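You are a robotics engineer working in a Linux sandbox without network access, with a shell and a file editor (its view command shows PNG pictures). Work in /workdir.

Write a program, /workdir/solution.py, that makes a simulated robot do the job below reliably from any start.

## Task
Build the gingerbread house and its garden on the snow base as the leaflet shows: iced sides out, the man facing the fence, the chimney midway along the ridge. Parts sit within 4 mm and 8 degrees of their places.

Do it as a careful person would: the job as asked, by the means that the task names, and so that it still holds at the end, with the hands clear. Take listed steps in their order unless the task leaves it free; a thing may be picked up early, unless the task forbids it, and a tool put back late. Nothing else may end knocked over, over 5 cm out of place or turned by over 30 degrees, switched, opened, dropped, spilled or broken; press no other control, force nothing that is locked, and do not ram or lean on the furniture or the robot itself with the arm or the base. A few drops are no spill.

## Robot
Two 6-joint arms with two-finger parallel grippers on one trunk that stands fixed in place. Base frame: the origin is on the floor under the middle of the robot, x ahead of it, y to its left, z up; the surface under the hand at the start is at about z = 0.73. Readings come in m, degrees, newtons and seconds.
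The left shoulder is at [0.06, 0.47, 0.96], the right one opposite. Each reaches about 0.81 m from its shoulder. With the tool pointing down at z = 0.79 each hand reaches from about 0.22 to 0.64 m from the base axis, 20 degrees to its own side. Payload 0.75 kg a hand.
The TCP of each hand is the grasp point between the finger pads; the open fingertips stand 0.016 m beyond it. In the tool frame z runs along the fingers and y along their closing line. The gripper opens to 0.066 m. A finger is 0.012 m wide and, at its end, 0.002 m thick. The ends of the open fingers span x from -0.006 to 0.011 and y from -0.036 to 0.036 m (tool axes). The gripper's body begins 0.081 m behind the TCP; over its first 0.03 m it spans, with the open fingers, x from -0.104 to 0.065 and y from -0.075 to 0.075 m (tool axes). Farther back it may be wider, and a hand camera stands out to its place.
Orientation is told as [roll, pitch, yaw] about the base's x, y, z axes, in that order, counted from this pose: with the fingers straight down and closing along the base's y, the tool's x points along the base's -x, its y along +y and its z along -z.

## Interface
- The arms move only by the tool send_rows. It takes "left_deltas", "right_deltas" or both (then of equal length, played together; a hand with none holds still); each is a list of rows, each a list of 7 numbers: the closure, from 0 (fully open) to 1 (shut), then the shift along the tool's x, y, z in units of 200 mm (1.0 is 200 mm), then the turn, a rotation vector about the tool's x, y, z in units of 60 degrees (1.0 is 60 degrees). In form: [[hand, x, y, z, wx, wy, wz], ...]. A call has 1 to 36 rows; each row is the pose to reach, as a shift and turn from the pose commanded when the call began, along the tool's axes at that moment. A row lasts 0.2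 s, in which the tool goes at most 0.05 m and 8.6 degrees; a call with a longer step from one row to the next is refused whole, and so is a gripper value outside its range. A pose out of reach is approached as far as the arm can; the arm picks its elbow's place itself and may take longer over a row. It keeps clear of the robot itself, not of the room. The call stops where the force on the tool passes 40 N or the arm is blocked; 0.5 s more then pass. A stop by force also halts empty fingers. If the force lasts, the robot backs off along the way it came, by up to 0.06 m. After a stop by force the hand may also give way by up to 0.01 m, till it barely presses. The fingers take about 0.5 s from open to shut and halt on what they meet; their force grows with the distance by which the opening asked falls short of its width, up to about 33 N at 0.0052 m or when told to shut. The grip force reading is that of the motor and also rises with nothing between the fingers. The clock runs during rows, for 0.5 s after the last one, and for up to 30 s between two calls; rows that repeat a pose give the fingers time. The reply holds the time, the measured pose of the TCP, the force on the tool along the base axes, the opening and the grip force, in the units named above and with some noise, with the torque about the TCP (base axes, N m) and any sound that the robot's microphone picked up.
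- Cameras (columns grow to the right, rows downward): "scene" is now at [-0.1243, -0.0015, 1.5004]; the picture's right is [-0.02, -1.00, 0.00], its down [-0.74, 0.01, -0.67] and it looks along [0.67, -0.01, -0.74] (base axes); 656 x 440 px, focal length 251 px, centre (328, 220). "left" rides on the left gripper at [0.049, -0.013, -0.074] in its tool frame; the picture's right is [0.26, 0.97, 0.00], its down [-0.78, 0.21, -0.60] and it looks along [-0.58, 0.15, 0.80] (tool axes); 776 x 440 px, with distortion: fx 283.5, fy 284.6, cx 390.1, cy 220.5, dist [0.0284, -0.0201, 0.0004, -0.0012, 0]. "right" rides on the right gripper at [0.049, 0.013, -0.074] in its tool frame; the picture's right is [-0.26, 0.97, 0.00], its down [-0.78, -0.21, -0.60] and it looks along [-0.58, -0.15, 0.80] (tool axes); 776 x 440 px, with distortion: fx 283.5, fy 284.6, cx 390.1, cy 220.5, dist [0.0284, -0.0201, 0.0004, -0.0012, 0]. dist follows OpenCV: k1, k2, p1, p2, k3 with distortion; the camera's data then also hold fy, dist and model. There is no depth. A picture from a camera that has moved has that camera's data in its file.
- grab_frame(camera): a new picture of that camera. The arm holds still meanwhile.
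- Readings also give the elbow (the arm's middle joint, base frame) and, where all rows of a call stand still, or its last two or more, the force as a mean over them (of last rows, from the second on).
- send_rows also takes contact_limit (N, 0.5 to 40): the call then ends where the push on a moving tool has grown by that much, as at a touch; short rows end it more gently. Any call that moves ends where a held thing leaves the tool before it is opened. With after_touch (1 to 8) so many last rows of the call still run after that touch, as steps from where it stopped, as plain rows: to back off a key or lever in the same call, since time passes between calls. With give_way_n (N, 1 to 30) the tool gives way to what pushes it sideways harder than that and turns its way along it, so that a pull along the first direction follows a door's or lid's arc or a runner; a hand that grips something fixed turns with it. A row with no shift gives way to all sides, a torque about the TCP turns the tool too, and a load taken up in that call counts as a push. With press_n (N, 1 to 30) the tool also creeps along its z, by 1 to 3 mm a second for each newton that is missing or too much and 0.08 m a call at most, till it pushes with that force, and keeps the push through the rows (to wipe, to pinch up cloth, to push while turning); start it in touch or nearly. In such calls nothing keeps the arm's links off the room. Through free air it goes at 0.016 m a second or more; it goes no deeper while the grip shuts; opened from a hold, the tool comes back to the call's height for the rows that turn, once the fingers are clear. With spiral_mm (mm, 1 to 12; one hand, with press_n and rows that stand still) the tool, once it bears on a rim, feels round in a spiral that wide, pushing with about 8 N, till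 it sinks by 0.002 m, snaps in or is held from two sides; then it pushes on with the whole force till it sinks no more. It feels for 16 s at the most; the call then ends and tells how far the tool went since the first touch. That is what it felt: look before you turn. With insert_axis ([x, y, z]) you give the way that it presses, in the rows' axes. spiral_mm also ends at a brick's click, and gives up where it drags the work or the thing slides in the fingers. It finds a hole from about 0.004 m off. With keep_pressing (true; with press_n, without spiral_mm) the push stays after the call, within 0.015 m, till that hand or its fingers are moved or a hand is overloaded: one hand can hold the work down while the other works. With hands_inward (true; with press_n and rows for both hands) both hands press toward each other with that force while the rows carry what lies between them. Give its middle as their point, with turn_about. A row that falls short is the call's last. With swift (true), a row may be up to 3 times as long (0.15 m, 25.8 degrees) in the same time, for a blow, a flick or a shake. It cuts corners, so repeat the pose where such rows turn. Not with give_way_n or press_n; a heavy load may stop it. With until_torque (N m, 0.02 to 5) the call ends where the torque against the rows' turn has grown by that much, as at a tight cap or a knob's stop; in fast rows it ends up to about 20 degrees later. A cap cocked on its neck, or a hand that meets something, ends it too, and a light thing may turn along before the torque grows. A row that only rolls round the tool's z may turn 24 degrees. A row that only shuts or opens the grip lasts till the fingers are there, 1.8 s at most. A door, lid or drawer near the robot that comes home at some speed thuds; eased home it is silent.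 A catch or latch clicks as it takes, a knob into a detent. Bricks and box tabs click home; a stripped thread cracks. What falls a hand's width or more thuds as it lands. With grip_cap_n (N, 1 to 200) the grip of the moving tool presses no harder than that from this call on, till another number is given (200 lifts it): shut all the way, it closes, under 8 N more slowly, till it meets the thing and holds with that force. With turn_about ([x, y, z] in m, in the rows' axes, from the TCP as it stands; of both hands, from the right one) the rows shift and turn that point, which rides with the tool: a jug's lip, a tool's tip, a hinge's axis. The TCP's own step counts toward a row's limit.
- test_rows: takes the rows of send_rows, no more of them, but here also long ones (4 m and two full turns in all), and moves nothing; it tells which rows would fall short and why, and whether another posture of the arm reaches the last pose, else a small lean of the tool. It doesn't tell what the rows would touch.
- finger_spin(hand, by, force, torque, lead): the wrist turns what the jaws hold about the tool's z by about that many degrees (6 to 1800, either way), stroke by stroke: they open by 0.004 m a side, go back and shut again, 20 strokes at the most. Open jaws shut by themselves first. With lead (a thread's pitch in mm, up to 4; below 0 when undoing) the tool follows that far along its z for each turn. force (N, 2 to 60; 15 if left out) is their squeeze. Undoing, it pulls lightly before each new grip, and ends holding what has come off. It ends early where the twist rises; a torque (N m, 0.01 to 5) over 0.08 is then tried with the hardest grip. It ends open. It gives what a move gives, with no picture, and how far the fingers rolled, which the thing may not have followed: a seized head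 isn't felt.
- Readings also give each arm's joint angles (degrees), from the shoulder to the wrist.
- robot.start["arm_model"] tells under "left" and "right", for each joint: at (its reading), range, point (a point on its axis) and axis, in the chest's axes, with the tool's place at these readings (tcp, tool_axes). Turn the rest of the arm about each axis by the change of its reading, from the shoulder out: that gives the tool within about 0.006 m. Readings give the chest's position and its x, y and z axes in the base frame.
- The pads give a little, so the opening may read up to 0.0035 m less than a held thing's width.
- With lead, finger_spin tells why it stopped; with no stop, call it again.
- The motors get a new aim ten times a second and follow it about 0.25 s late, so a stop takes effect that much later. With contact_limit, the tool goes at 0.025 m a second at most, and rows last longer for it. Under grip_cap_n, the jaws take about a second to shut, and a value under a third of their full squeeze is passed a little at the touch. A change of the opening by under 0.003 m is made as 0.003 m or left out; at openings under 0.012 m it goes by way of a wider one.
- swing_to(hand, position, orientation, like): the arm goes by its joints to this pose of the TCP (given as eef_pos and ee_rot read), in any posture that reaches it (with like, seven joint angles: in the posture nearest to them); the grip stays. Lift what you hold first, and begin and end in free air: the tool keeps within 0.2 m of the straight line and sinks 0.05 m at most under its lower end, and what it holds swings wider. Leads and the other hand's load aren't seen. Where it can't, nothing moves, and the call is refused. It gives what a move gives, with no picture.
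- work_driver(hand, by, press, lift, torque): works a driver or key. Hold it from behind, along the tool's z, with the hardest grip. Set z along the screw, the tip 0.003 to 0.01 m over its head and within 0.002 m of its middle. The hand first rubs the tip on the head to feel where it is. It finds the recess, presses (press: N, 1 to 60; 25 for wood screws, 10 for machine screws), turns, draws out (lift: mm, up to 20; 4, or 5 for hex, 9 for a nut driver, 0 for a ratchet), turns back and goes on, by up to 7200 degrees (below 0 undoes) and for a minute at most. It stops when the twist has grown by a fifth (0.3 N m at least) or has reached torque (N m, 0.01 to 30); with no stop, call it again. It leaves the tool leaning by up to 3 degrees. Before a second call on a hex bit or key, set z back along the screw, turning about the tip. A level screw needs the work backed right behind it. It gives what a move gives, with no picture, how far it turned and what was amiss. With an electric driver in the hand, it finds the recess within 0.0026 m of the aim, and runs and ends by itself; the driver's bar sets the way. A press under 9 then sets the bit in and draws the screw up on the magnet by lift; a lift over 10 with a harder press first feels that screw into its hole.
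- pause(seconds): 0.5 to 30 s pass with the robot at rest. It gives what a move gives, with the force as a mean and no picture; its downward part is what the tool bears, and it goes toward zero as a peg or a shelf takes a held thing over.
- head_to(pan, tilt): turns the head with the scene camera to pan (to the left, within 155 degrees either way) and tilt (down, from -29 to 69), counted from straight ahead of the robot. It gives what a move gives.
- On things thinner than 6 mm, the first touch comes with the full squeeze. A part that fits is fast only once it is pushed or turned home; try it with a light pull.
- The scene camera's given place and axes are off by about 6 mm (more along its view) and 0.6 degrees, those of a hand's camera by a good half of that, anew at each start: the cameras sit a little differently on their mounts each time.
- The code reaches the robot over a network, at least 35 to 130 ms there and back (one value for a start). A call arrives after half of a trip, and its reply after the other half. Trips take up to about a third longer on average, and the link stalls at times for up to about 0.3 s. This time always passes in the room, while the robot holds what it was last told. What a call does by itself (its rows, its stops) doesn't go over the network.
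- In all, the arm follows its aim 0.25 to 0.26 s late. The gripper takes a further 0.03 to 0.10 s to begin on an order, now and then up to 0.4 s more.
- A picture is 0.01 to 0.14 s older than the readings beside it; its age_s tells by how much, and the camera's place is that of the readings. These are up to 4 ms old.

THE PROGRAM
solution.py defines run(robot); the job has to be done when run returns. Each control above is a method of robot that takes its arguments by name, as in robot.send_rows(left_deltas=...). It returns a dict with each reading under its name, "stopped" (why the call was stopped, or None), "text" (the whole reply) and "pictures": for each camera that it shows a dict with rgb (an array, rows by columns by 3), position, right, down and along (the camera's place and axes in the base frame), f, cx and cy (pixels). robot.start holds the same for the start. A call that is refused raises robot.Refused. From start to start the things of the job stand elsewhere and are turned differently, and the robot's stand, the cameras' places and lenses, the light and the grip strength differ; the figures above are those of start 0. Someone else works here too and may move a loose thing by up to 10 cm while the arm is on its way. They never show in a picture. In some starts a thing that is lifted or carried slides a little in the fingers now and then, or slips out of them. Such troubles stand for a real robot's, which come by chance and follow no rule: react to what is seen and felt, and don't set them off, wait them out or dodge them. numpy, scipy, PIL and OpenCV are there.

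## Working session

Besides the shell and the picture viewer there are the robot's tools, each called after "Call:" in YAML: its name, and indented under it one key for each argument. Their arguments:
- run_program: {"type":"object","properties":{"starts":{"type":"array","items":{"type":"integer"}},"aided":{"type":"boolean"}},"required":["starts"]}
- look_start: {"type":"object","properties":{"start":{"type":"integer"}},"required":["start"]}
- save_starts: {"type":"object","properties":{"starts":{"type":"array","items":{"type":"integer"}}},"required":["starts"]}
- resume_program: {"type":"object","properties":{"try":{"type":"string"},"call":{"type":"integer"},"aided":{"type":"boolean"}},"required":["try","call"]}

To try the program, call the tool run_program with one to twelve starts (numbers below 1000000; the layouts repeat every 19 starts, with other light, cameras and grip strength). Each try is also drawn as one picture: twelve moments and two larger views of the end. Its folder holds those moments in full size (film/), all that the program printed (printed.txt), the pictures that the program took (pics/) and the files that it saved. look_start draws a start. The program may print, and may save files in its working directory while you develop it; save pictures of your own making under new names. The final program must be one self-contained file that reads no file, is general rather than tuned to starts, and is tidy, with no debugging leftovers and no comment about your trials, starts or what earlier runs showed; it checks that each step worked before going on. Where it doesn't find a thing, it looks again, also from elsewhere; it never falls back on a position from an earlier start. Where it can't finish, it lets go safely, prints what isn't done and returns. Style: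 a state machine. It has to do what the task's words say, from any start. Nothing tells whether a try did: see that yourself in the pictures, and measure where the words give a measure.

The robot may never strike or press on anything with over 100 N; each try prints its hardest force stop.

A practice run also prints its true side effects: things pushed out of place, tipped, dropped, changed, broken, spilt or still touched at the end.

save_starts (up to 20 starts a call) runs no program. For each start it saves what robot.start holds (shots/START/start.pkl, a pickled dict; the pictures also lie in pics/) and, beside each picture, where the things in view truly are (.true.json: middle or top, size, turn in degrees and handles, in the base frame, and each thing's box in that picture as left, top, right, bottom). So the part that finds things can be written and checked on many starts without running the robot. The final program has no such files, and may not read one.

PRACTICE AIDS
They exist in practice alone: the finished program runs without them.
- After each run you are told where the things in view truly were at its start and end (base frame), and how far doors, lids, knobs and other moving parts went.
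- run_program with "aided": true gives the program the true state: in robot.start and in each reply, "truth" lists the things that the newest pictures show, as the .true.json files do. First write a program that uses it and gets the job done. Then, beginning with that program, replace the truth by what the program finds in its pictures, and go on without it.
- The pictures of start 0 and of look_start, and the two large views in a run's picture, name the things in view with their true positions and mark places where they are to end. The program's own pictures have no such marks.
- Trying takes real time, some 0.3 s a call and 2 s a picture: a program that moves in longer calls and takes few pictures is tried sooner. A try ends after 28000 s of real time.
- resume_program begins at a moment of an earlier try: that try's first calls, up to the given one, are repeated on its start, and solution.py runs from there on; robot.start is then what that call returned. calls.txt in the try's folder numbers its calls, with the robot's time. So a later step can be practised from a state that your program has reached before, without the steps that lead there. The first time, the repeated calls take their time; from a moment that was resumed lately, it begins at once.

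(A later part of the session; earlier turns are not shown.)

```bash
cd /workdir && cat src/f_motion.py src/g_planning.py
```

```text
# ---------------------------------------------------------------- driving the arms

class Dropped(Exception):
    """What a hand held has left it."""


class Blocked(Exception):
    """A move was stopped, or no clear way was found for it."""


def read_joints(reply, hand):
    """Joint angles, sharpened by the finer reading of the tool's pose."""
    q = np.radians(np.delete(reply[hand + "_joint angles"], 2)) * JOINT_SIGNS[hand]
    turned = Rotation.from_euler("xyz", reply[hand + "_ee_rot"], degrees=True).as_matrix()
    tool, model = pose(turned @ FINGERS_DOWN, np.array(reply[hand + "_eef_pos"]) * 1000), forward(hand, q)
    weights = np.repeat([1 / 0.1, 1 / np.radians(0.05)], 3)
    slopes = adjoint(inverse(model)) @ joint_twists(hand, q) * weights[:, None]
    system = np.r_[slopes, np.eye(6) / np.radians(0.04)]
    return q + np.linalg.lstsq(system, np.r_[to_twist(inverse(model) @ tool) * weights, np.zeros(6)])[0]


def lag(hand, q, way):
    """How far each joint's aim must lie from where it is to stop, given its way (-1, 0 or 1)."""
    tool, points, _ = chain(hand, q)
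    levers = np.diff([points[1], points[2], points[3], tool[:3, 3]], axis=0) @ spin(Z * q[0])[:, 0]
    load = levers @ (1, 0.7, 0.15) / 1000
    ahead = np.array([0.12, 0.15 - 1.2 * load, -0.15, 0.15, 0.12, 0.1])
    back = np.array([-0.12, -0.35 - 4.0 * load, -0.75, -0.15, -0.24, -0.1])
    return np.radians((ahead + back) / 2 + way * (ahead - back) / 2)


def rows_between(hand, a, b, pace):
    """How many rows (a fraction) the way between two joint poses takes at a pace in mm a row."""
    distance, angle = gap(forward(hand, a), forward(hand, b))
    return max(distance / pace, angle / 7.0, np.degrees(np.abs(b - a).max()) / 9.0)


def paced(hand, path, pace):
    """Resamples a path of joint poses into rows that start and end gently."""
    marks = np.cumsum([0] + [rows_between(hand, a, b, pace) + 1e-9 for a, b in zip(path, path[1:])])
    ramp = [0.35, 0.7] if marks[-1] > 2.5 else []
    steps = np.array(ramp + [1] * max(1, int(np.ceil(marks[-1] - 2 * sum(ramp)))) + ramp[::-1])
    at = np.cumsum(steps) / steps.sum() * marks[-1]
    return list(np.array([np.interp(at, marks, column) for column in np.array(path).T]).T)


class Rig:
    """Plays joint paths on the robot, making up for the joints' sag and friction."""

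    def __init__(self, robot, world):
        self.robot, self.world = robot, world
        self.closure = dict.fromkeys(HANDS, 0.0)
        self.way = {name: np.zeros(6) for name in HANDS}
        self.note(robot.start)
        self.aim = {name: self.resting_aim(hand) for name, hand in world.hands.items()}

    def note(self, reply):
        for name, hand in self.world.hands.items():
            hand.place_at(read_joints(reply, name))
            hand.opening = reply[name + "_opening"] * 1000

    def resting_aim(self, hand):
        return hand.joints.read + lag(hand.name, hand.joints.read, self.way[hand.name])

    def aims_for(self, hand, path):
        aims, last, way = [], hand.joints.read.copy(), self.way[hand.name]
        for q in path:
            changed = ((q - last) * way > 0) | (np.abs(q - last) > np.radians(0.12))
            way[changed], last[changed] = np.sign(q - last)[changed], q[changed]
            aims.append(q + lag(hand.name, q, way))
        return aims

    def play(self, paths, free=True, shakes=None):
        """Moves hands through rows of joint poses; in free air it learns from where they stop."""
        count = max(len(path) for path in paths.values())
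        before = {hand: hand.joints.read for hand in paths}
        aims = {hand: np.array(self.aims_for(hand, path + path[-1:] * (count - len(path))))
                + (0 if shakes is None else shakes) for hand, path in paths.items()}
        self.send(aims)
        for hand in paths:
            moved = np.abs(hand.joints.read - before[hand]) > np.radians(0.15)
            error = self.resting_aim(hand) - self.aim[hand.name]
            slack = np.abs(lag(hand.name, hand.joints.read, 1) - lag(hand.name, hand.joints.read, -1))
            stuck = np.where(error * self.way[hand.name] < 0, error, error - error.clip(-slack, slack))
            self.aim[hand.name] = self.aim[hand.name] + free * 0.7 * np.where(moved, error, stuck)

    def send(self, aims):
        rows, last = {hand: [] for hand in aims}, {hand: self.aim[hand.name] for hand in aims}
        for step in zip(*aims.values()):
            sizes = [gap(forward(hand.name, last[hand]), forward(hand.name, q)) for hand, q in zip(aims, step)]
            parts = int((np.array(sizes) / (48, 8.2)).max()) + 1
            for hand, q in zip(aims, step):
                rows[hand] += list(np.linspace(last[hand], q, parts + 1)[1:])
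                last[hand] = q
        for first in range(0, len(rows[hand]), 36):
            self.call({hand: some[first:first + 36] for hand, some in rows.items()})

    def call(self, aims):
        deltas = {}
        for hand, some in aims.items():
            origin = inverse(forward(hand.name, self.aim[hand.name]))
            units = np.repeat([200, np.radians(60)], 3)
            deltas[hand.name + "_deltas"] = [
                [self.closure[hand.name], *(to_twist(origin @ forward(hand.name, q)) / units).tolist()] for q in some]
            self.aim[hand.name] = some[-1]
        reply = self.robot.send_rows(**deltas)
        self.note(reply)
        if reply["stopped"]:
            for hand in aims:
                self.way[hand.name][:] = 0
                self.aim[hand.name] = self.resting_aim(hand)
        for hand in self.world.hands.values():
            if hand.held and hand.opening < 1.5:
                raise Dropped(hand)
        if reply["stopped"]:
            raise Blocked(reply["stopped"])

    def set_opening(self, hand, opening):
        """The fingers go to this opening during the hand's next move."""
        self.closure[hand.name] = float(np.clip(1 - opening / FULL_OPENING, 0, 1))

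    def grip(self, hand, opening):
        self.set_opening(hand, opening)
        self.call({hand: [self.aim[hand.name]]})

    def line(self, hand, *stops, start=None):
        """Joint poses along straight lines of the tool through some stops."""
        path = [hand.joints.read if start is None else start]
        for stop in stops:
            origin = hand.tool_at(path[-1])
            count = int(max(np.array(gap(origin, stop)) / (10, 4))) + 1
            path += [hand.solve(blend(origin, stop, (k + 1) / count)) for k in range(count)]
            if any(q is None for q in path):
                raise Blocked("out of reach")
        return path

    def glide(self, hand, *stops, pace=12.0, free=True):
        self.play({hand: paced(hand.name, self.line(hand, *stops), pace)}, free)

    def settle(self, hand, tool, point, tolerance, tries=3):
        """Corrects the tool's pose until a point on it is within a tolerance along its axes."""
        for _ in range(tries):
            miss = carry(inverse(tool) @ hand.tool.world(), point) - point
            if (np.abs(miss) < tolerance).all():
                break
            self.glide(hand, tool, pace=4.0)

    def look(self, hand):
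        view = View(self.robot.grab_frame(camera=hand.name)["pictures"][hand.name])
        read = backward(hand.name, view.stated @ inverse(camera_mount(hand.name)))
        if read is not None and np.abs(read - hand.joints.read).max() < np.radians(2):
            hand.place_at(read)
        return view

    def look_around(self, pan=0.0, tilt=47.0):
        self.note(self.robot.head_to(pan=pan, tilt=tilt))
        view = View(self.robot.grab_frame(camera="scene")["pictures"]["scene"])
        self.world.scene.settle(None, view.stated, spread((6, 6, 10), 0.6))
        return view


# ---------------------------------------------------------------- planning

def leaned(hand, tool, pivot, most=50.0, elbow=34.0):
    """The pose, leaning toward the shoulder about a point as little as reach asks, and that lean."""
    axis = unit(np.cross(pivot - SHOULDER[hand.name], Z))

    def reaches(angle):
        q = backward(hand.name, turn_about(pivot, axis, angle) @ tool)
        return q is not None and np.degrees(q[2]) >= elbow

    low, high = 0.0, 0.0 if reaches(0) else most
    while high - low > 0.2:
        middle = (low + high) / 2
        low, high = (low, middle) if reaches(middle) else (middle, high)
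    return turn_about(pivot, axis, high) @ tool, high


def above(hand, point, height, swivel=0.0):
    """A pose that looks down on a point, with the camera on the shoulder's side or swivelled."""
    outward = np.degrees(np.arctan2(*(point - SHOULDER[hand.name])[1::-1]))
    tool = shift(*point + Z * height) @ turn(Z, outward + swivel) @ pose(FINGERS_DOWN)
    return leaned(hand, tool, np.array(point, float), elbow=45.0)[0]


def strain(q):
    """A cost for a posture near the ends of the joints' ranges."""
    if joint_margin(q) < 0:
        return np.inf
    degrees = np.degrees(q)
    return (max(0, 50 - degrees[2]) / 14) ** 2 + (max(0, 35 - degrees[4]) / 10) ** 2 \
        + (max(0, 12 - joint_margin(q)) / 6) ** 2 + (degrees[5] / 250) ** 2


class Obstacles:
    """Convex solids to keep clear of, each given as (pose, hulls)."""

    def __init__(self, solids):
        self.solids = [(inverse(place), hull, carry(place, hull.skin)) for place, hulls in solids for hull in hulls]
        self.bounds = np.array([(skin.min(0), skin.max(0)) for _, _, skin in self.solids])

    def clearance(self, solids, enough=20.0):
        """The least distance from other convex solids, up to enough."""
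        least = enough
        for place, hulls in solids:
            into = inverse(place)
            for hull in hulls:
                corners = carry(place, hull.corners)
                apart = np.maximum(self.bounds[:, 0] - corners.max(0), corners.min(0) - self.bounds[:, 1])
                for k in np.flatnonzero(apart.max(1) < least):
                    frame, other, skin = self.solids[k]
                    least = min(least, hull.distance(carry(into, skin)).min(),
                                other.distance(carry(frame, corners)).min())
        return least


def scenery(world, but=()):
    """All that stands on the table now."""
    return [(thing.world(), [thing.hull]) for thing in world.things + [world.backdrop, world.table]
            if thing.located and thing not in but]


def route(rig, hand, goal, opening=None):
    """A joint path to a pose that keeps the hand and its load clear, no higher than need be."""
    start, other = hand.tool.world(), rig.world.other(hand)
    obstacles = Obstacles(scenery(rig.world, [hand.held]) + gripper(other.tool.world(), other.opening))
    opening = hand.opening if opening is None else opening

    def room(tool):
        load = [(tool @ hand.held.local, [hand.held.hull])] if hand.held else []
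        return obstacles.clearance(gripper(tool, opening) + load)

    def lacking(path):
        tools = [hand.tool_at(q) for q in paced(hand.name, path, 14.0)]
        return max(min([14.0] + [free - 1.5 + 0.08 * gap(end, tool)[0] for end, free in ends]) - room(tool)
                   for tool in tools)

    def raised(tool, height):
        tool = shift(z=max(0, height - tool[2, 3])) @ tool
        return leaned(hand, tool, tool[:3, 3], elbow=26.0)[0]

    ends, options = [(start, room(start)), (goal, room(goal))], []
    for height in [0] + list(min(start[2, 3], goal[2, 3]) + np.arange(30, 270, 30)):
        up, over = raised(start, height) if height else start, raised(goal, height) if height else goal
        if joint_margin(hand.solve(over)) < -3 or joint_margin(hand.solve(goal)) < -3:
            continue
        try:
            path, last = rig.line(hand, up), rig.line(hand, goal, start=hand.solve(over))
        except Blocked:
            continue
        path += list(np.linspace(path[-1], last[0], 12)[1:-1]) + last
        options.append((lacking(path), len(options), path))
        if options[-1][0] <= 0:
            break
    if not options or min(options)[0] > 9:
        raise Blocked("no clear way")
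    return min(options)[2]


class Spot:
    """Where a part goes. It comes in along its own `way`, engaging over the last `depth` mm."""

    def __init__(self, name, kind, local, hand, depth=11.0, way=-Y, lead=(0, -11, 0), mates=(), spins=(0,)):
        self.name, self.kind, self.local, self.hand = name, kind, local, hand
        self.depth, self.way, self.lead, self.mates, self.spins = depth, way, np.array(lead, float), mates, spins
        self.let_go = shift(*-way * 0.5)
        self.part, self.done, self.tries = None, False, 0

    def variants(self):
        """The poses that look alike."""
        return [self.local @ turn(self.way, angle) for angle in self.spins]

    def nearest(self, local):
        return min(self.variants(), key=lambda variant: gap(variant, local)[1])

    def drift(self):
        """How far the parts that it fits onto stand beside their places, where it meets them."""
        point = carry(self.local, self.lead)
        drifts = [carry(mate.part.local @ inverse(mate.nearest(mate.part.local)), point) - point
                  for mate in self.mates]
        return np.mean(drifts or [np.zeros(3)], axis=0) * (1, 1, 0)

    def error(self, local):
        """The distance and angle by which a part at this pose on the base is out of place."""
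        twist = to_twist(inverse(self.nearest(local) @ shift(*self.part.middle)) @ local @ shift(*self.part.middle))
        if self.kind == "lollipop":
            twist[5] = 0
        return np.linalg.norm(twist[:3]), np.degrees(np.linalg.norm(twist[3:]))


def leaflet():
    """The places on the base, in the order of the leaflet's steps."""
    sides = {-1: "left", 1: "right"}
    walls = [Spot(f"{sides[s]} wall", "wall", standing(45 * s, 35, 0, 90 * s), "left") for s in sides]
    gables = [Spot(kind, kind, standing(0, y, 0, yaw), "left", 33.0, lead=(0, 0, 0), mates=walls)
              for kind, y, yaw in (("back gable", 75, 180), ("front gable", -5, 0))]
    roofs = [Spot(f"{sides[s]} roof panel", "roof", on_slope(s), "left", 10.0, -Z, (0, 45, -3), gables) for s in sides]
    roofs[1].let_go = turn_about((0, 10, -3), X, 5.5)
    chimney = Spot("chimney", "chimney", standing(0, 35, 113.5, 0), "right", 9.0, lead=(0, 5, 0), mates=roofs,
                   spins=(0, 180))
    forks = [Spot(f"{sides[s]} forked tree half", "forked tree", standing(102 * s, -40, 0, 0), "right", spins=(0, 180))
             for s in sides]
    points = [Spot(f"{sides[s]} pointed tree half", "pointed tree", standing(102 * s, -40, 0, 90), "right", 28.0,
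                   lead=(0, 0, 0), mates=[fork], spins=(0, 180)) for s, fork in zip(sides, forks)]
    for spot in points:
        spot.let_go = shift(y=2.5)
    sweets = [Spot(f"{sides[s]} lollipop", "lollipop", shift(108 * s, 70, 46), "right", 12.0, -Z, (0, 0, -58),
                   spins=range(0, 360, 15)) for s in sides]
    man = Spot("man", "man", standing(-36, -52, 0, 0), "right")
    fences = [Spot(f"{sides[s]} fence", "fence", standing(56 * s, -95, 0, 0), "right") for s in sides]
    return walls + gables + roofs + [chimney] + forks + points + sweets + [man] + fences


GRIP_HEIGHT = {"wall": 50, "front gable": 94, "back gable": 94, "roof": 84.5, "chimney": 27, "forked tree": 21,
               "pointed tree": 58.5, "man": 41, "fence": 16}


class Grasp:
    """The tool's pose in a part's frame, and the part's width between the fingers."""

    def __init__(self, tool, width, cost):
        self.tool, self.width, self.cost = tool, width, cost


def grasps(part):
    """The ways to hold a part so that it can be put in its place."""
    if part.name == "lollipop":
        return [Grasp(turn(Z, twirl) @ turn(X, 180) @ turn(Y, -tilt) @ shift(-TIP[0], 0, -10), 23.0, (tilt / 45) ** 2)
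                for twirl in range(0, 360, 15) for tilt in range(0, 81, 10)]
    found = []
    for facing in (0, 90, 180, 270) if part.name == "chimney" else (0, 180):
        width = (32.0 if facing % 180 else 24.0) if part.name == "chimney" else 6.0
        for tilt in range(-40, 41, 5):
            tool = shift(y=GRIP_HEIGHT[part.name]) @ turn(X, 90) @ turn(Z, facing) @ turn(Y, -tilt) @ shift(*-TIP)
            found.append(Grasp(tool, width, (tilt / (32 if tilt > 0 else 20)) ** 2))
    return found


def crowding(room):
    return np.inf if room < 0.5 else (max(0, 9 - room) / 4) ** 2


def picking(hand, part, grasp, obstacles):
    """The tool's pose for taking a part by a grasp, and its cost."""
    tool = part.world() @ grasp.tool
    tool, lean = leaned(hand, tool, carry(tool, TIP), 10.0, 38.0)
    cost = strain(hand.solve(tool)) + strain(hand.solve(shift(z=22) @ tool)) / 2 + (lean / 3) ** 2
    if cost < np.inf:
        cost += crowding(min(obstacles.clearance(gripper(tool @ shift(z=-back), grasp.width + 16), 9)
                             for back in (0, 20)))
    return tool, cost


def placing(hand, base, spot, grasp, obstacles, bound=np.inf):
    """The cost of putting a part in its place by a grasp, and the best of the place's variants."""
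    options = []
    for local in spot.variants():
        seat = base @ local @ spot.let_go
        tools = [seat @ shift(*-spot.way * back) @ grasp.tool for back in (2, spot.depth + 18)]
        options.append((sum(strain(hand.solve(tool)) for tool in tools) * 0.75, len(options), local, tools[0]))
    best = (bound, None)
    for cost, _, local, tool in sorted(options):
        if cost < best[0]:
            cost += crowding(obstacles.clearance(gripper(tool, grasp.width + 8), 9))
            best = (cost, local) if cost < best[0] else best
    return best if best[1] is not None else (np.inf, None)


def partners(spot, spots):
    """The placed parts that the fingers come close to by design."""
    kind = {"roof": "roof", "pointed tree": "forked tree"}.get(spot.kind)
    return [other.part for other in spots if other.done and other.kind == kind]


def plan_transfer(world, part, spot, spots, base=None):
    """The cheapest grasp that both takes a part from where it is and puts it in its place."""
    hand, base = world.hands[spot.hand], world.base.world() if base is None else base
    around_part = Obstacles(scenery(world, [part]))
    around_spot = Obstacles(scenery(world, [part] + partners(spot, spots)))
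    best = (np.inf, None)
    for grasp in sorted(grasps(part), key=lambda grasp: grasp.cost):
        cost = grasp.cost + (picking(hand, part, grasp, around_part)[1] if grasp.cost < best[0] else np.inf)
        if cost < best[0]:
            cost += placing(hand, base, spot, grasp, around_spot, best[0] - cost)[0]
            best = (cost, grasp) if cost < best[0] else best
    return best


# The base is slid into each arm's reach by shut finger tips that sit in two of its free slots.

PINS = {side: [np.array([side * 106, -40, -6.0]), np.array([side * 68, -95, -6.0])] for side in (-1, 1)}
STAGES = {"left": (112.0, -90.0), "right": (0.0, -38.0)}


def stage(world, name):
    """Where the base has to be for one hand to build on it."""
    mat, (y, yaw) = world.mat.world(), STAGES[name]
    x = max(425.0, mat[0, 3] - MAT_SIZE[0] / 2 + 68)
    return shift(x, y, mat[2, 3] + BASE_THICKNESS) @ turn(Z, yaw)


def slide_path(world, start, goal, share):
    """Poses of the base on a share of its way to a goal, keeping between the racks."""
    swing = wrap(heading(goal) - heading(start)) * share
    low, high = (pick(carry(world.racks[name].world(), world.racks[name].hull.corners)[:, 1])
                 for pick, name in ((max, "garden rack"), (min, "plate rack")))
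    count, path = int(max(abs(swing) / 4, gap(start, goal)[0] / 9)) + 2, []
    for k in np.linspace(0, 1, count):
        turned = turn(Z, swing * k) @ pose(start[:3, :3])
        half = carry(turned, world.base.hull.corners)[:, 1].max() + 8
        x, y, z = start[:3, 3] + (goal[:3, 3] - start[:3, 3]) * (k, k, 0)
        path.append(shift(x, y + (np.clip(y, low + half, high - half) - y) * min(1, 6 * k), z) @ turned)
    return path


class Pin:
    """How one hand's shut fingers stand in a slot of the base."""

    def __init__(self, hand, point, flip, tilt, sway):
        self.hand, self.point = hand, point
        self.cost = (tilt / 25) ** 2 + (sway / 10) ** 2
        self.local = (shift(*point) @ turn(X, sway) @ turn(Y, tilt * np.sign(point[0])) @ turn(Z, flip)
                      @ pose(FINGERS_DOWN) @ shift(*-TIP))

    def tool(self, base):
        return leaned(self.hand, base @ self.local, carry(base, self.point), 40.0, 42.0)[0]

    def rate(self, path, built):
        """Adds the cost of following the base, on which the built parts stand."""
        self.tools = [self.tool(base) for base in path]
        joints = [self.hand.solve(tool) for tool in self.tools]
        self.cost += max(strain(q) for q in joints)
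        if self.cost < np.inf:
            in_base = [inverse(base) @ tool for base, tool in zip(path, self.tools)]
            self.cost += max((tool[1, 2] / 0.25) ** 2 + (tool[0, 2] / 0.5) ** 2 for tool in in_base)
            self.cost += crowding(min(built.clearance(gripper(tool, 0.0), 14) for tool in in_base) - 5)
            self.cost += np.inf if np.abs(np.diff(joints, axis=0)).max() > 2 else 0
        return self


def plan_slide(world, goal, spots):
    """A path of the base toward a goal, as far as two pins can take it, and those pins."""
    start, options = world.base.world(), []
    placed = [(spot.part.local, [spot.part.hull]) for spot in spots if spot.done]
    built = Obstacles(placed + [(shift(z=-100), [world.base.hull])])
    free = {side: [point for point in points if built.clearance([(shift(*point), FINGERS[1][:1])]) > 0]
            for side, points in PINS.items()}
    swing = abs(wrap(heading(goal) - heading(start)))
    for share in (1, 0.75, 0.5, 0.33):
        if swing * share > 115:
            continue
        path = slide_path(world, start, goal, share)
        few = [path[k] for k in np.linspace(0, len(path) - 1, 4).astype(int)]
        for side in (-1, 1):
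            left, right = (sorted((Pin(hand, point, flip, tilt, sway).rate(few, built) for point in free[s]
                                   for flip in (0, 180) for tilt in (0, 15, 30) for sway in (0, 12)),
                                  key=lambda pin: pin.cost)[:8]
                           for hand, s in zip(world.hands.values(), (side, -side)))
            for a, b in ((a, b) for a in left for b in right if a.cost + b.cost < np.inf):
                room = min(Obstacles(gripper(one, 0.0)).clearance(gripper(two, 0.0), 50)
                           for one, two in zip(a.tools, b.tools))
                cost = a.cost + b.cost + crowding((room - 20) / 3) + 12 * (1 - share)
                options.append((cost + 300 / np.linalg.norm(a.point - b.point), len(options), path, (a, b)))
    if not options or min(options)[0] == np.inf:
        raise Blocked("the base is out of reach")
    return min(options)[2:]
```

```bash
cd /workdir && cat src/h_builder.py src/z_dev.py build.sh dev.py show.py sub.py; ls exp runs
```

```text
# ---------------------------------------------------------------- the state machine

PARKED = {name: shift(250, side * 520, 1050) @ pose(FINGERS_DOWN) for name, side in zip(HANDS, (1, -1))}
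RESTING = (lying(0.3, 0.1), lying(6, 3), lying(30, 10))
STANDING = (spread(0.2, 0.3), spread(3, 5))


def about(point, doubt):
    return adjoint(shift(*point)) @ doubt @ adjoint(shift(*point)).T


class Builder:
    """Each state is a method that does one step, checks it and returns the next state."""

    def __init__(self, robot):
        self.world, self.spots = World(), leaflet()
        self.rig = Rig(robot, self.world)
        self.spot = self.hand = self.part = self.grasp = self.variant = None
        self.slides = self.mishaps = 0

    def run(self, state):
        while state:
            try:
                state = state()
            except Blocked as trouble:
                print("blocked:", trouble)
                state = self.finish
            except Dropped:
                print("dropped")
                state = self.finish

    # ---- helpers

    def travel(self, hand, goal, opening=None):
        path = route(self.rig, hand, goal, opening)
        self.rig.play({hand: paced(hand.name, path, 22.0 if hand.held else 35.0)})

    def park(self, hand):
        if gap(hand.tool.world(), PARKED[hand.name])[0] > 60:
            self.travel(hand, PARKED[hand.name])

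    def study(self, hand, *things):
        """Takes a picture with a hand's camera; tells whether it shows the last of the things."""
        view, world = self.rig.look(hand), self.world
        if not hand.held and hand.opening > 60:
            world.calibrate(view, hand)
        for thing in things:
            if thing is hand.held:
                frame = adjoint(inverse(thing.local) @ shift(*TIP))
                slacks = [frame @ spread((s, 0.1, s), (s, 2 * s, s / 2)) @ frame.T for s in (0.2, 3)]
            else:
                slacks = STANDING if thing in world.parts else RESTING
            match = world.observe(view, hand.camera, thing, slacks, quality=0.4, support=5.0)
        return match.accepted

    def overlook(self, hand, thing, height=130.0, swivel=0.0, point=(0, 0, 0)):
        point = carry(thing.world(), point)
        point -= 45 * unit((point - SHOULDER[hand.name]) * (1, 1, 0))
        self.rig.set_opening(hand, FULL_OPENING)
        self.travel(hand, above(hand, point, height, swivel), FULL_OPENING)
        return self.study(hand, thing)

    def seat_tool(self, back):
        """The tool's pose that holds the part so far back from where it is to be let go."""
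        seat = self.world.base.world() @ shift(*self.spot.drift()) @ self.variant
        return seat @ shift(*-self.spot.way * back) @ self.spot.let_go @ inverse(self.part.local)

    def short_of_seat(self):
        """How far the held part's lead is from its seat: along its way in, and across it."""
        seat = self.seat_tool(0) @ self.part.local
        miss = carry(inverse(seat) @ self.part.world(), self.spot.lead) - self.spot.lead
        return -miss @ self.spot.way, np.linalg.norm(np.cross(miss, self.spot.way))

    def study_seat(self):
        return self.study(self.hand, self.world.base, *[mate.part for mate in self.spot.mates], self.part)

    # ---- states

    def survey(self):
        """Finds the mat, the racks and the base, and calibrates both arms on them."""
        world, rig = self.world, self.rig
        rig.play({hand: paced(name, [hand.joints.read, hand.solve(PARKED[name])], 40.0)
                  for name, hand in world.hands.items()})
        view, world.base.located = rig.look_around(), False
        for thing in (world.mat, *world.racks.values()):
            world.observe(view, world.scene, thing, quality=0.3)
        guesses = [world.mat.world() @ shift(z=BASE_THICKNESS) @ turn(Z, yaw) for yaw in range(0, 360, 20)]
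        if not world.hunt(view, world.scene, world.base, guesses, lying(45, 7)):
            return self.finish
        for hand, rack in zip(world.hands.values(), world.racks.values()):
            self.overlook(hand, rack, 200.0)
            self.overlook(hand, world.base, 150.0, 35.0)
            self.overlook(hand, world.base, 110.0, -35.0)
            self.park(hand)
        return self.choose

    def choose(self):
        """Takes up the leaflet's next step, with the part and the grasp that suit it best."""
        world = self.world
        self.spot = next((spot for spot in self.spots if not spot.done), None)
        if self.spot is None:
            return self.finish
        self.hand = world.hands[self.spot.hand]
        distance, angle = gap(world.base.world(), stage(world, self.spot.hand))
        if (distance > 25 or angle > 10) and self.slides < 8:
            return self.slide_base
        self.park(world.other(self.hand))
        used = [spot.part for spot in self.spots if spot.done]
        plans = [(*plan_transfer(world, part, self.spot, self.spots), part) for part in world.parts
                 if part.name == self.spot.kind and part not in used and part.located]
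        cost, self.grasp, self.part = min(plans, key=lambda plan: plan[0], default=(np.inf, None, None))
        if cost == np.inf:
            self.spots.remove(self.spot)
            return self.choose
        self.spot.part = self.part
        return self.approach

    def slide_base(self):
        """Turns and shifts the base toward where the hand that builds next can reach all places."""
        world, rig = self.world, self.rig
        self.slides += 1
        path, pins = plan_slide(world, stage(world, self.spot.hand), self.spots)
        for pin in pins:
            self.park(pin.hand)
        for pin in pins:
            rig.set_opening(pin.hand, 0.0)
            for height in (45, 16):
                self.travel(pin.hand, shift(z=height) @ pin.tool(world.base.world()))
                self.study(pin.hand, world.base)
            over = shift(z=10) @ pin.tool(world.base.world())
            rig.settle(pin.hand, over, TIP, (2, 1, 3))
            rig.glide(pin.hand, shift(z=-13) @ over, pace=4.0, free=False)
        path = [world.base.world() @ inverse(path[0]) @ base for base in path]
        rig.play({pin.hand: [pin.hand.solve(shift(z=-2.5) @ pin.tool(base)) for base in path] for pin in pins}, False)
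        world.base.settle(world.mat, inverse(world.mat.world()) @ path[-1], lying(8, 4))
        rig.play({pin.hand: paced(pin.hand.name, rig.line(pin.hand, shift(z=35) @ pin.hand.tool.world()), 8.0)
                  for pin in pins})
        for pin in pins:
            self.study(pin.hand, world.base)
        return self.choose

    def approach(self):
        """Looks at the part from above and from just over it."""
        hand, part, world = self.hand, self.part, self.world
        self.rig.set_opening(hand, self.grasp.width + 16)
        clear = TIP[2] - carry(inverse(self.grasp.tool), part.hull.corners)[:, 2].min()
        for back in (clear + 45, clear + 8):
            tool = self.grip_tool() @ shift(z=-back)
            self.travel(hand, leaned(hand, tool, tool[:3, 3], elbow=28.0)[0], self.grasp.width + 16)
            seen = self.study(hand, part.parent, part)
        if not seen:
            part.located = False
            return self.choose
        return self.grip

    def grip_tool(self):
        tool = self.part.world() @ self.grasp.tool
        return leaned(self.hand, tool, carry(tool, TIP), 10.0, 38.0)[0]

    def grip(self):
        """Closes on the part, lifts it clear and sees how it sits between the fingers."""
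        hand, part, rig = self.hand, self.part, self.rig
        tool = self.grip_tool()
        rig.glide(hand, tool @ shift(z=-6), pace=8.0)
        rig.glide(hand, tool, pace=4.0)
        rig.settle(hand, tool, TIP, (1.5, 1.2, 1.5), 2)
        rig.grip(hand, 0.0)
        if abs(hand.opening + 1.5 - self.grasp.width) > 3:
            return self.finish
        planned = self.grasp.tool @ shift(*TIP)
        actual = to_twist(inverse(planned) @ inverse(part.world()) @ hand.tool.world() @ shift(*TIP))
        actual *= (1, 0, 1, 1, 1, 1) if part.name == "lollipop" else (1, 0, 1, 0, 1, 0)
        held = planned @ from_twist(actual)
        part.settle(hand.tool, shift(*TIP) @ inverse(held), spread((1.2, 0.3, 1.2), (2, 2, 1)), held)
        hand.held = part
        lifted_tool = shift(z=22) @ hand.tool.world()
        rig.glide(hand, lifted_tool, pace=6.0)
        self.study(hand, part)
        return self.bring

    def bring(self):
        """Carries the part to just over its place."""
        hand, spot, world = self.hand, self.spot, self.world
        held = Grasp(inverse(self.part.local), self.grasp.width, 0.0)
        obstacles = Obstacles(scenery(world, [self.part] + partners(spot, self.spots)))
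        cost, self.variant = placing(hand, world.base.world(), spot, held, obstacles)
        if self.variant is None:
            raise Blocked("cannot place")
        self.travel(hand, self.seat_tool(spot.depth + 18))
        self.study_seat()
        return self.insert

    def insert(self):
        """Lines the part up by eye, then lowers it with a slight shake till it is home."""
        hand, spot, rig = self.hand, self.spot, self.rig
        for attempt in range(6):
            rig.glide(hand, self.seat_tool(spot.depth + 7), pace=5.0)
            self.study_seat()
            rig.glide(hand, self.seat_tool(spot.depth + 3), pace=3.0)
            if self.short_of_seat()[1] > 0.8:
                rig.glide(hand, self.seat_tool(spot.depth + 2), pace=3.0)
            inside = max(spot.depth - 7, 0)
            path = paced(hand.name, rig.line(hand, self.seat_tool(inside)), 1.0)
            rig.play({hand: path}, False, shake(len(path), 0.3 + 0.15 * attempt))
            if self.short_of_seat()[0] < inside + 3.5:
                rig.glide(hand, self.seat_tool(0), pace=4.0, free=False)
                self.world.belief.loosen(self.world.base, lying(0.5, 0.2))
                self.study_seat()
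                if self.short_of_seat()[0] < 3:
                    return self.release
            self.world.belief.loosen(self.world.base, lying(1.5, 0.7))
        return self.release

    def release(self):
        """Opens the fingers a little and draws them off the part."""
        hand, part, rig = self.hand, self.part, self.rig
        hand.held = None
        part.settle(self.world.base, shift(*self.spot.drift()) @ self.variant, spread(1.2, 2.5), shift(*self.spot.lead))
        rig.grip(hand, self.grasp.width + 7)
        clear = TIP[2] - carry(inverse(self.grasp.tool), part.hull.corners)[:, 2].min()
        tool = hand.tool.world() @ shift(z=-clear - 12)
        rig.glide(hand, leaned(hand, tool, tool[:3, 3], elbow=26.0)[0], pace=6.0)
        return self.inspect

    def inspect(self):
        """Checks from above that the part sits as the leaflet shows."""
        hand, spot = self.hand, self.spot
        self.study(hand, self.world.base, self.part)
        seen = self.overlook(hand, self.part, 90.0, point=self.part.middle)
        spot.done = True
        return self.choose

    def finish(self):
        for hand in self.world.hands.values():
            self.park(hand)
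        for spot in self.spots:
            if not spot.done:
                print("not done:", spot.name)


def shake(count, degrees):
    """A small circling of the wrist over some rows, which dies away at the end."""
    phase = np.arange(count) * 2 * np.pi / 4.5
    size = np.radians(degrees) * np.clip((count - 1 - np.arange(count)) / 2, 0, 1)
    return np.outer(size * np.cos(phase), np.eye(6)[3]) + np.outer(size * np.sin(phase), np.eye(6)[4])


def run(robot):
    builder = Builder(robot)
    builder.run(builder.survey)


# ================================================================ development recorder
import pickle, time, traceback, sys
np.set_printoptions(precision=1, suppress=True, linewidth=200)
LOG = dict(calls=[], obs=[], states=[], frames=[])
TRUTH = {}
_T0 = time.time()


class Tap:
    def __init__(s, robot):
        s.robot, s.start, s.Refused, s.n, s.t = robot, robot.start, robot.Refused, 0, 0
        LOG['start'] = s.strip(robot.start)

    def strip(s, r):
        r = dict(r)
        if r.get('pictures'): r['pictures'] = {c: {k: v for k, v in p.items() if k != 'rgb'} for c, p in r['pictures'].items()}
        return r

    def __getattr__(s, name):
        if name.startswith('__'): raise AttributeError(name)
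        def f(**kw):
            r = getattr(s.robot, name)(**kw); s.n += 1; s.t = r.get('t', s.t)
            LOG['calls'].append((name, kw, s.strip(r)))
            if r.get('truth'): TRUTH['now'] = r['truth']
            if r.get('stopped'): print('   STOP', s.n, r['stopped'])
            if 'eard' in r.get('text', '') or 'ound' in r.get('text', ''): print('   TEXT', s.n, [l for l in r['text'].split('\n') if 'eard' in l or 'ound' in l])
            return r
        return f


def _brief(M): return np.r_[M[:3, 3], np.degrees(to_twist(M)[3:])]


def _wrap_observe():
    old = World.observe
    def observe(self, view, camera, thing, *a, **k):
        before = inverse(camera.world()) @ thing.world()
        m = old(self, view, camera, thing, *a, **k)
        d = _brief(inverse(before @ shift(*thing.middle)) @ m.place @ shift(*thing.middle))
        print('      #%d %s %s q%.2f s%.0f/%.0f z%.1f' % (TAP.n, thing.name, 'ok' if m.accepted else 'NO', m.quality, m.support, m.expected_support, m.surprise), d)
        px = m.outline.project(m.place)[0] if len(m.outline.points) else np.zeros((0, 2))
        LOG['obs'].append(dict(n=TAP.n, name=thing.name, px=px.astype(np.float32), fit=getattr(m, 'fitting', None), place=m.place, before=before, ok=m.accepted, q=m.quality,
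                               cam=camera.world(), held=thing.parent in [h.tool for h in self.hands.values()], parent=getattr(thing.parent, 'name', None),
                               others=[(t.name, inverse(camera.world()) @ t.world()) for t in self.things if t is not thing and t.located],
                               hands=[(inverse(camera.world()) @ h.tool.world(), h.opening) for h in self.hands.values()]))
        return m
    World.observe = observe


def _wrap_state(name):
    old = getattr(Builder, name)
    def state(self, *a):
        print('%s [%s] call %d t=%.0f real=%.0f' % (name.upper(), self.spot and self.spot.name, TAP.n, TAP.t, time.time() - _T0))
        LOG['states'].append((name, self.spot and self.spot.name, TAP.n))
        r = old(self, *a)
        if name == 'choose' and self.grasp is not None: print('    grasp', _brief(self.grasp.tool), round(self.grasp.cost, 1))
        if name in ('grip', 'bring', 'insert') and self.hand.held: print('    held', _brief(inverse(self.grasp.tool @ shift(*TIP)) @ inverse(self.part.local) @ shift(*TIP)), round(self.hand.opening, 1))
        if name == 'inspect' and self.part.parent is self.world.base: print('    RESULT', self.spot.name, np.array(self.spot.error(self.part.local)), _brief(inverse(self.spot.nearest(self.part.local)) @ self.part.local))
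        if name in ('survey', 'slide_base'): print('    base', _brief(self.world.base.world()), [np.degrees(h.joints.offset) for h in self.world.hands.values()], [t for t in TRUTH.get('now', []) if 'base' in t['name']][:1])
        return r
    state.__name__ = name
    setattr(Builder, name, state)


def _wrap_short():
    old = Builder.short_of_seat
    def short(self):
        r = old(self); seat = self.seat_tool(0) @ self.part.local @ shift(*self.spot.lead)
        print('      seat #%d' % TAP.n, _brief(inverse(seat) @ self.part.world() @ shift(*self.spot.lead)), LOG['calls'][-1][2].get(self.hand.name + '_contact_force', ''))
        return r
    Builder.short_of_seat = short


def run(robot):
    global TAP
    TAP = Tap(robot); _wrap_observe(); _wrap_short()
    src = Builder.__dict__
    names = list(src); 
    for name in names[names.index('survey'):]:
        if callable(src[name]) and not name.startswith('_') and not name.endswith('_tool'): _wrap_state(name)
    b = Builder(TAP)
    try:
        globals().get('dev_setup', lambda b: None)(b)
        b.run(b.survey)
    except Exception:
        traceback.print_exc(file=sys.stdout)
    finally:
        pickle.dump(LOG, open('log.pkl', 'wb'))
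        print('SUMMARY', [s.name for s in b.spots if not s.done], 'calls', TAP.n, 't', TAP.t, 'real %.0f' % (time.time() - _T0))
#!/bin/sh
# build.sh [final] [extra file]
cd /workdir
if [ "$1" = final ]; then cat src/[a-y]_*.py > solution.py; else cat src/[a-z]_*.py $1 > solution.py; fi
python3 -c "import solution"
import glob,pickle,time,os
_d=os.path.dirname(os.path.abspath(__file__))
for _f in sorted(glob.glob(_d+'/src/[a-y]_*.py')): exec(compile(open(_f).read(),_f,'exec'))
np.set_printoptions(precision=2,suppress=True,linewidth=200)
def save(n,im): cv2.imwrite('/workdir/tmp/'+n,np.ascontiguousarray(im[:,:,::-1]))
def canvas(view,k=2): return cv2.resize(view.rgb.astype(np.uint8),None,fx=k,fy=k,interpolation=cv2.INTER_CUBIC)
def draw(im,m,k=2):
    px=m.outline.project(m.place)[0]; fit=getattr(m,'fitting',np.zeros(len(px),bool))
    if len(fit)!=len(px): fit=np.zeros(len(px),bool)
    for p,f in zip(px,fit): cv2.circle(im,tuple(int(v) for v in np.rint(((p+.5)*k-.5)*8)),8,(0,255,0) if f else (255,0,255),-1,cv2.LINE_AA,3)
def tile(ims,nc,flip=False):
    ims=[np.ascontiguousarray(i[::-1,::-1]) if flip else i for i in ims]
    while len(ims)%nc: ims.append(ims[0]*0)
    return np.vstack([np.hstack(ims[r:r+nc]) for r in range(0,len(ims),nc)])
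def info(m): return 'q%.2f s%.0f/%.0f z%.1f'%(m.quality,m.support,m.expected_support,getattr(m,'surprise',-1))
def brief(M): return np.r_[M[:3,3],np.degrees(to_twist(M)[3:])]
def rectify(v,CO,ext,res,z=0):
    U,V=np.meshgrid(np.arange(ext[0],ext[1],res),np.arange(ext[3],ext[2],-res)); pc=carry(CO,np.stack([U,V,U*0+z],-1))
    uv=v.pixels(pc).astype(np.float32); uv[(pc[...,2]<10)|(np.abs(pc[...,:2]).max(-1)>1.7*pc[...,2])]=-10
    return cv2.remap(v.rgb.astype(np.uint8),uv[...,0],uv[...,1],cv2.INTER_CUBIC)
def grid(im,ext,res,step=10):
    im=np.ascontiguousarray(im); o=im.copy()
    for u in np.arange(np.ceil(ext[0]/step)*step,ext[1],step):
        x=int(round((u-ext[0])/res)); cv2.line(o,(x,0),(x,9999),(0,255,255),1)
        for a in (im,o): cv2.putText(a,'%d'%u,(x+2,12),0,0.4,(255,255,0),1)
    for w in np.arange(np.ceil(ext[2]/step)*step,ext[3],step):
        y=int(round((ext[3]-w)/res)); cv2.line(o,(0,y),(9999,y),(0,255,255),1)
        for a in (im,o): cv2.putText(a,'%d'%w,(2,y-2),0,0.4,(255,255,0),1)
    return cv2.addWeighted(im,0.7,o,0.3,0)
import json
class Run:
    def __init__(s,name):
        s.name=name; s.L=pickle.load(open(f'/workdir/runs/{name}/log.pkl','rb')); s.calls=s.L['calls']; s.obs=s.L['obs']
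        fs=sorted([f for f in glob.glob(f'/workdir/runs/{name}/pics/*.png') if '/000_' not in f],key=lambda f:int(f.split('/')[-1].split('_')[0]))
        s.files=dict(zip([i+1 for i,c in enumerate(s.calls) if c[0]=='grab_frame'],fs))
    def camera(s,n): return s.calls[n-1][1]['camera']
    def picture(s,n): return dict(s.calls[n-1][2]['pictures'][s.camera(n)],rgb=cv2.imread(s.files[n])[:,:,::-1])
    def view(s,n): return View(s.picture(n))
    def state(s,n): return [x for x in s.L['states'] if x[2]<n][-1][:2]
PIECES=dict(SHAPES,base=base_shape(),mat=[Slab(rectangle(0,0,*MAT_SIZE),-8,0,MAT,step=8)],**{k:v[1] for k,v in RACKS.items()})
def others_of(o): return [(p,PIECES[n]) for n,p in o['others']]+[x for t,op in o['hands'] for x in gripper(t,op)]
import sys,pickle,cv2,numpy as np,glob
# show.py run n1,n2,... [scale] [cols] [crop x0,y0,x1,y1 | auto] [raw]
run=sys.argv[1]; L=pickle.load(open(f'runs/{run}/log.pkl','rb'))
ids=[int(t) for t in sys.argv[2].split(',')]; k=float(sys.argv[3]) if len(sys.argv)>3 else 1; nc=int(sys.argv[4]) if len(sys.argv)>4 else 2
crop=[int(t) for t in sys.argv[5].split(',')] if len(sys.argv)>5 and sys.argv[5]!='-' else None
ims=[]; files=dict(zip([i+1 for i,c in enumerate(L['calls']) if c[0]=='grab_frame'],sorted([f for f in glob.glob(f'runs/{run}/pics/*.png') if '/000_' not in f],key=lambda f:int(f.split('/')[-1].split('_')[0]))))
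for n in ids:
    f=files[n]; im=cv2.imread(f); scene='scene' in f
    im=(255*(im/255.)**0.8).astype(np.uint8)
    im=cv2.resize(im,None,fx=k,fy=k,interpolation=cv2.INTER_CUBIC if k>=1 else cv2.INTER_AREA)
    if 'raw' not in sys.argv:
      for o in L['obs']:
        if o['n']==n:
            fit=o['fit'] if o['fit'] is not None and len(o['fit'])==len(o['px']) else np.zeros(len(o['px']),bool)
            for p,g in zip(o['px'],fit): cv2.circle(im,tuple(int(v) for v in np.rint(((p+.5)*k-.5)*8)),int(4+2*k),((0,255,0) if o['ok'] else (255,255,0)) if g else (255,0,255),-1,cv2.LINE_AA,3)
    if not scene: im=np.ascontiguousarray(im[::-1,::-1])
    im=cv2.copyMakeBorder(im,0,0,0,int(776*k+.5)-im.shape[1],cv2.BORDER_CONSTANT)
    if crop: im=np.ascontiguousarray(im[int(crop[1]*k):int(crop[3]*k),int(crop[0]*k):int(crop[2]*k)])
    cv2.putText(im,str(n),(5,18),0,0.55,(0,255,255),1); ims.append(im)
while len(ims)%nc: ims.append(ims[0]*0)
cv2.imwrite('tmp/m.png',np.vstack([np.hstack(ims[r:r+nc]) for r in range(0,len(ims),nc)]))
def sub(f,a,b):
    f='/workdir/src/'+f; s=open(f).read(); assert s.count(a)==1,(f,a,s.count(a)); open(f,'w').write(s.replace(a,b))
def between(f,a,b,new):
    f='/workdir/src/'+f; s=open(f).read(); i=s.index(a); j=s.index(b,i) if b else len(s); open(f,'w').write(s[:i]+new+s[j:])
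exp:
arm.py
basefit.py
dry.py
e1.py
e2.py
e3.py
e4.py
e5.py
faces.py
fingfit.py
k1.py
kin.py
lag.py
lib.py
offs.py
only2.py
p1.py
p2.py
s1.py
t1.py
t2.py
t3.py
t4.py
v1.py
v2.py
v3.py
vis.py

runs:
002_start14
003_start14
004_start14
005_start14
006_start14
007_start14
008_start1
008_start2
008_start3
009_start4
010_start4
011_start2
012_start18
012_start2
012_start4
012_start5
012_start7
012_start8
```

View /workdir/start0/pics/000_scene.png

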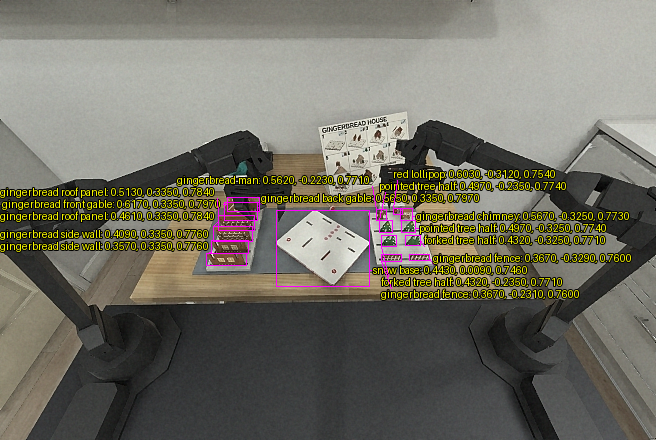

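```bash
cd /workdir && cat exp/k1.py exp/only2.py; ls runs/012_start2 runs/012_start2/film | head -40; cat start0/pics/000_scene.true.json 2>/dev/null | head -50; ls shots | head -30
```

```text
import sys; sys.path.insert(0,'.')
from dev import *
out={}
for name in sys.argv[1:]:
    R=Run(name); rows=[]; seg=0
    for o in R.obs:
        if o['name'] not in('base','plate rack','garden rack') or not o['ok'] or R.camera(o['n'])=='scene': continue
        v=R.view(o['n']); h=R.camera(o['n']); m=Match(v,o['place'],spread(1.5,0.6),PIECES[o['name']],others_of(o),np.random.default_rng(0))
        if m.support<40 or m.quality<0.6: continue
        q=backward(h,v.stated@inverse(camera_mount(h)))
        tr=[t for t in R.calls[o['n']-1][2].get('truth',[]) if 'base' in t['name']]
        prev=[c for c in R.calls[:o['n']] if c[0]=='send_rows' and h+'_deltas' in c[1]][-2:]
        way=np.sign(read_joints(prev[-1][2],h)-read_joints(prev[0][2],h))
        rows.append(dict(n=o['n'],h=h,name=o['name'],q=q,place=m.place,cov=m.covariance,truth=tr[0] if tr else None,state=R.state(o['n']),way=way,guess=o['cam']@o['place']))
    out[name]=rows; print(name,len(rows))
pickle.dump(out,open('tmp/k1.pkl','wb'))
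def dev_setup(b): b.spots[:] = b.spots[:2]
runs/012_start2:
calls.txt
film
film.png
log.pkl
pics
printed.txt
solution.py

runs/012_start2/film:
00_0s.png
01_23s.png
02_53s.png
03_90s.png
04_119s.png
05_154s.png
06_194s.png
07_246s.png
08_307s.png
09_404s.png
10_501s.png
11_594s.png
0
1
10
11
12
13
14
15
16
17
18
2
3
4
5
6
7
8
9
```

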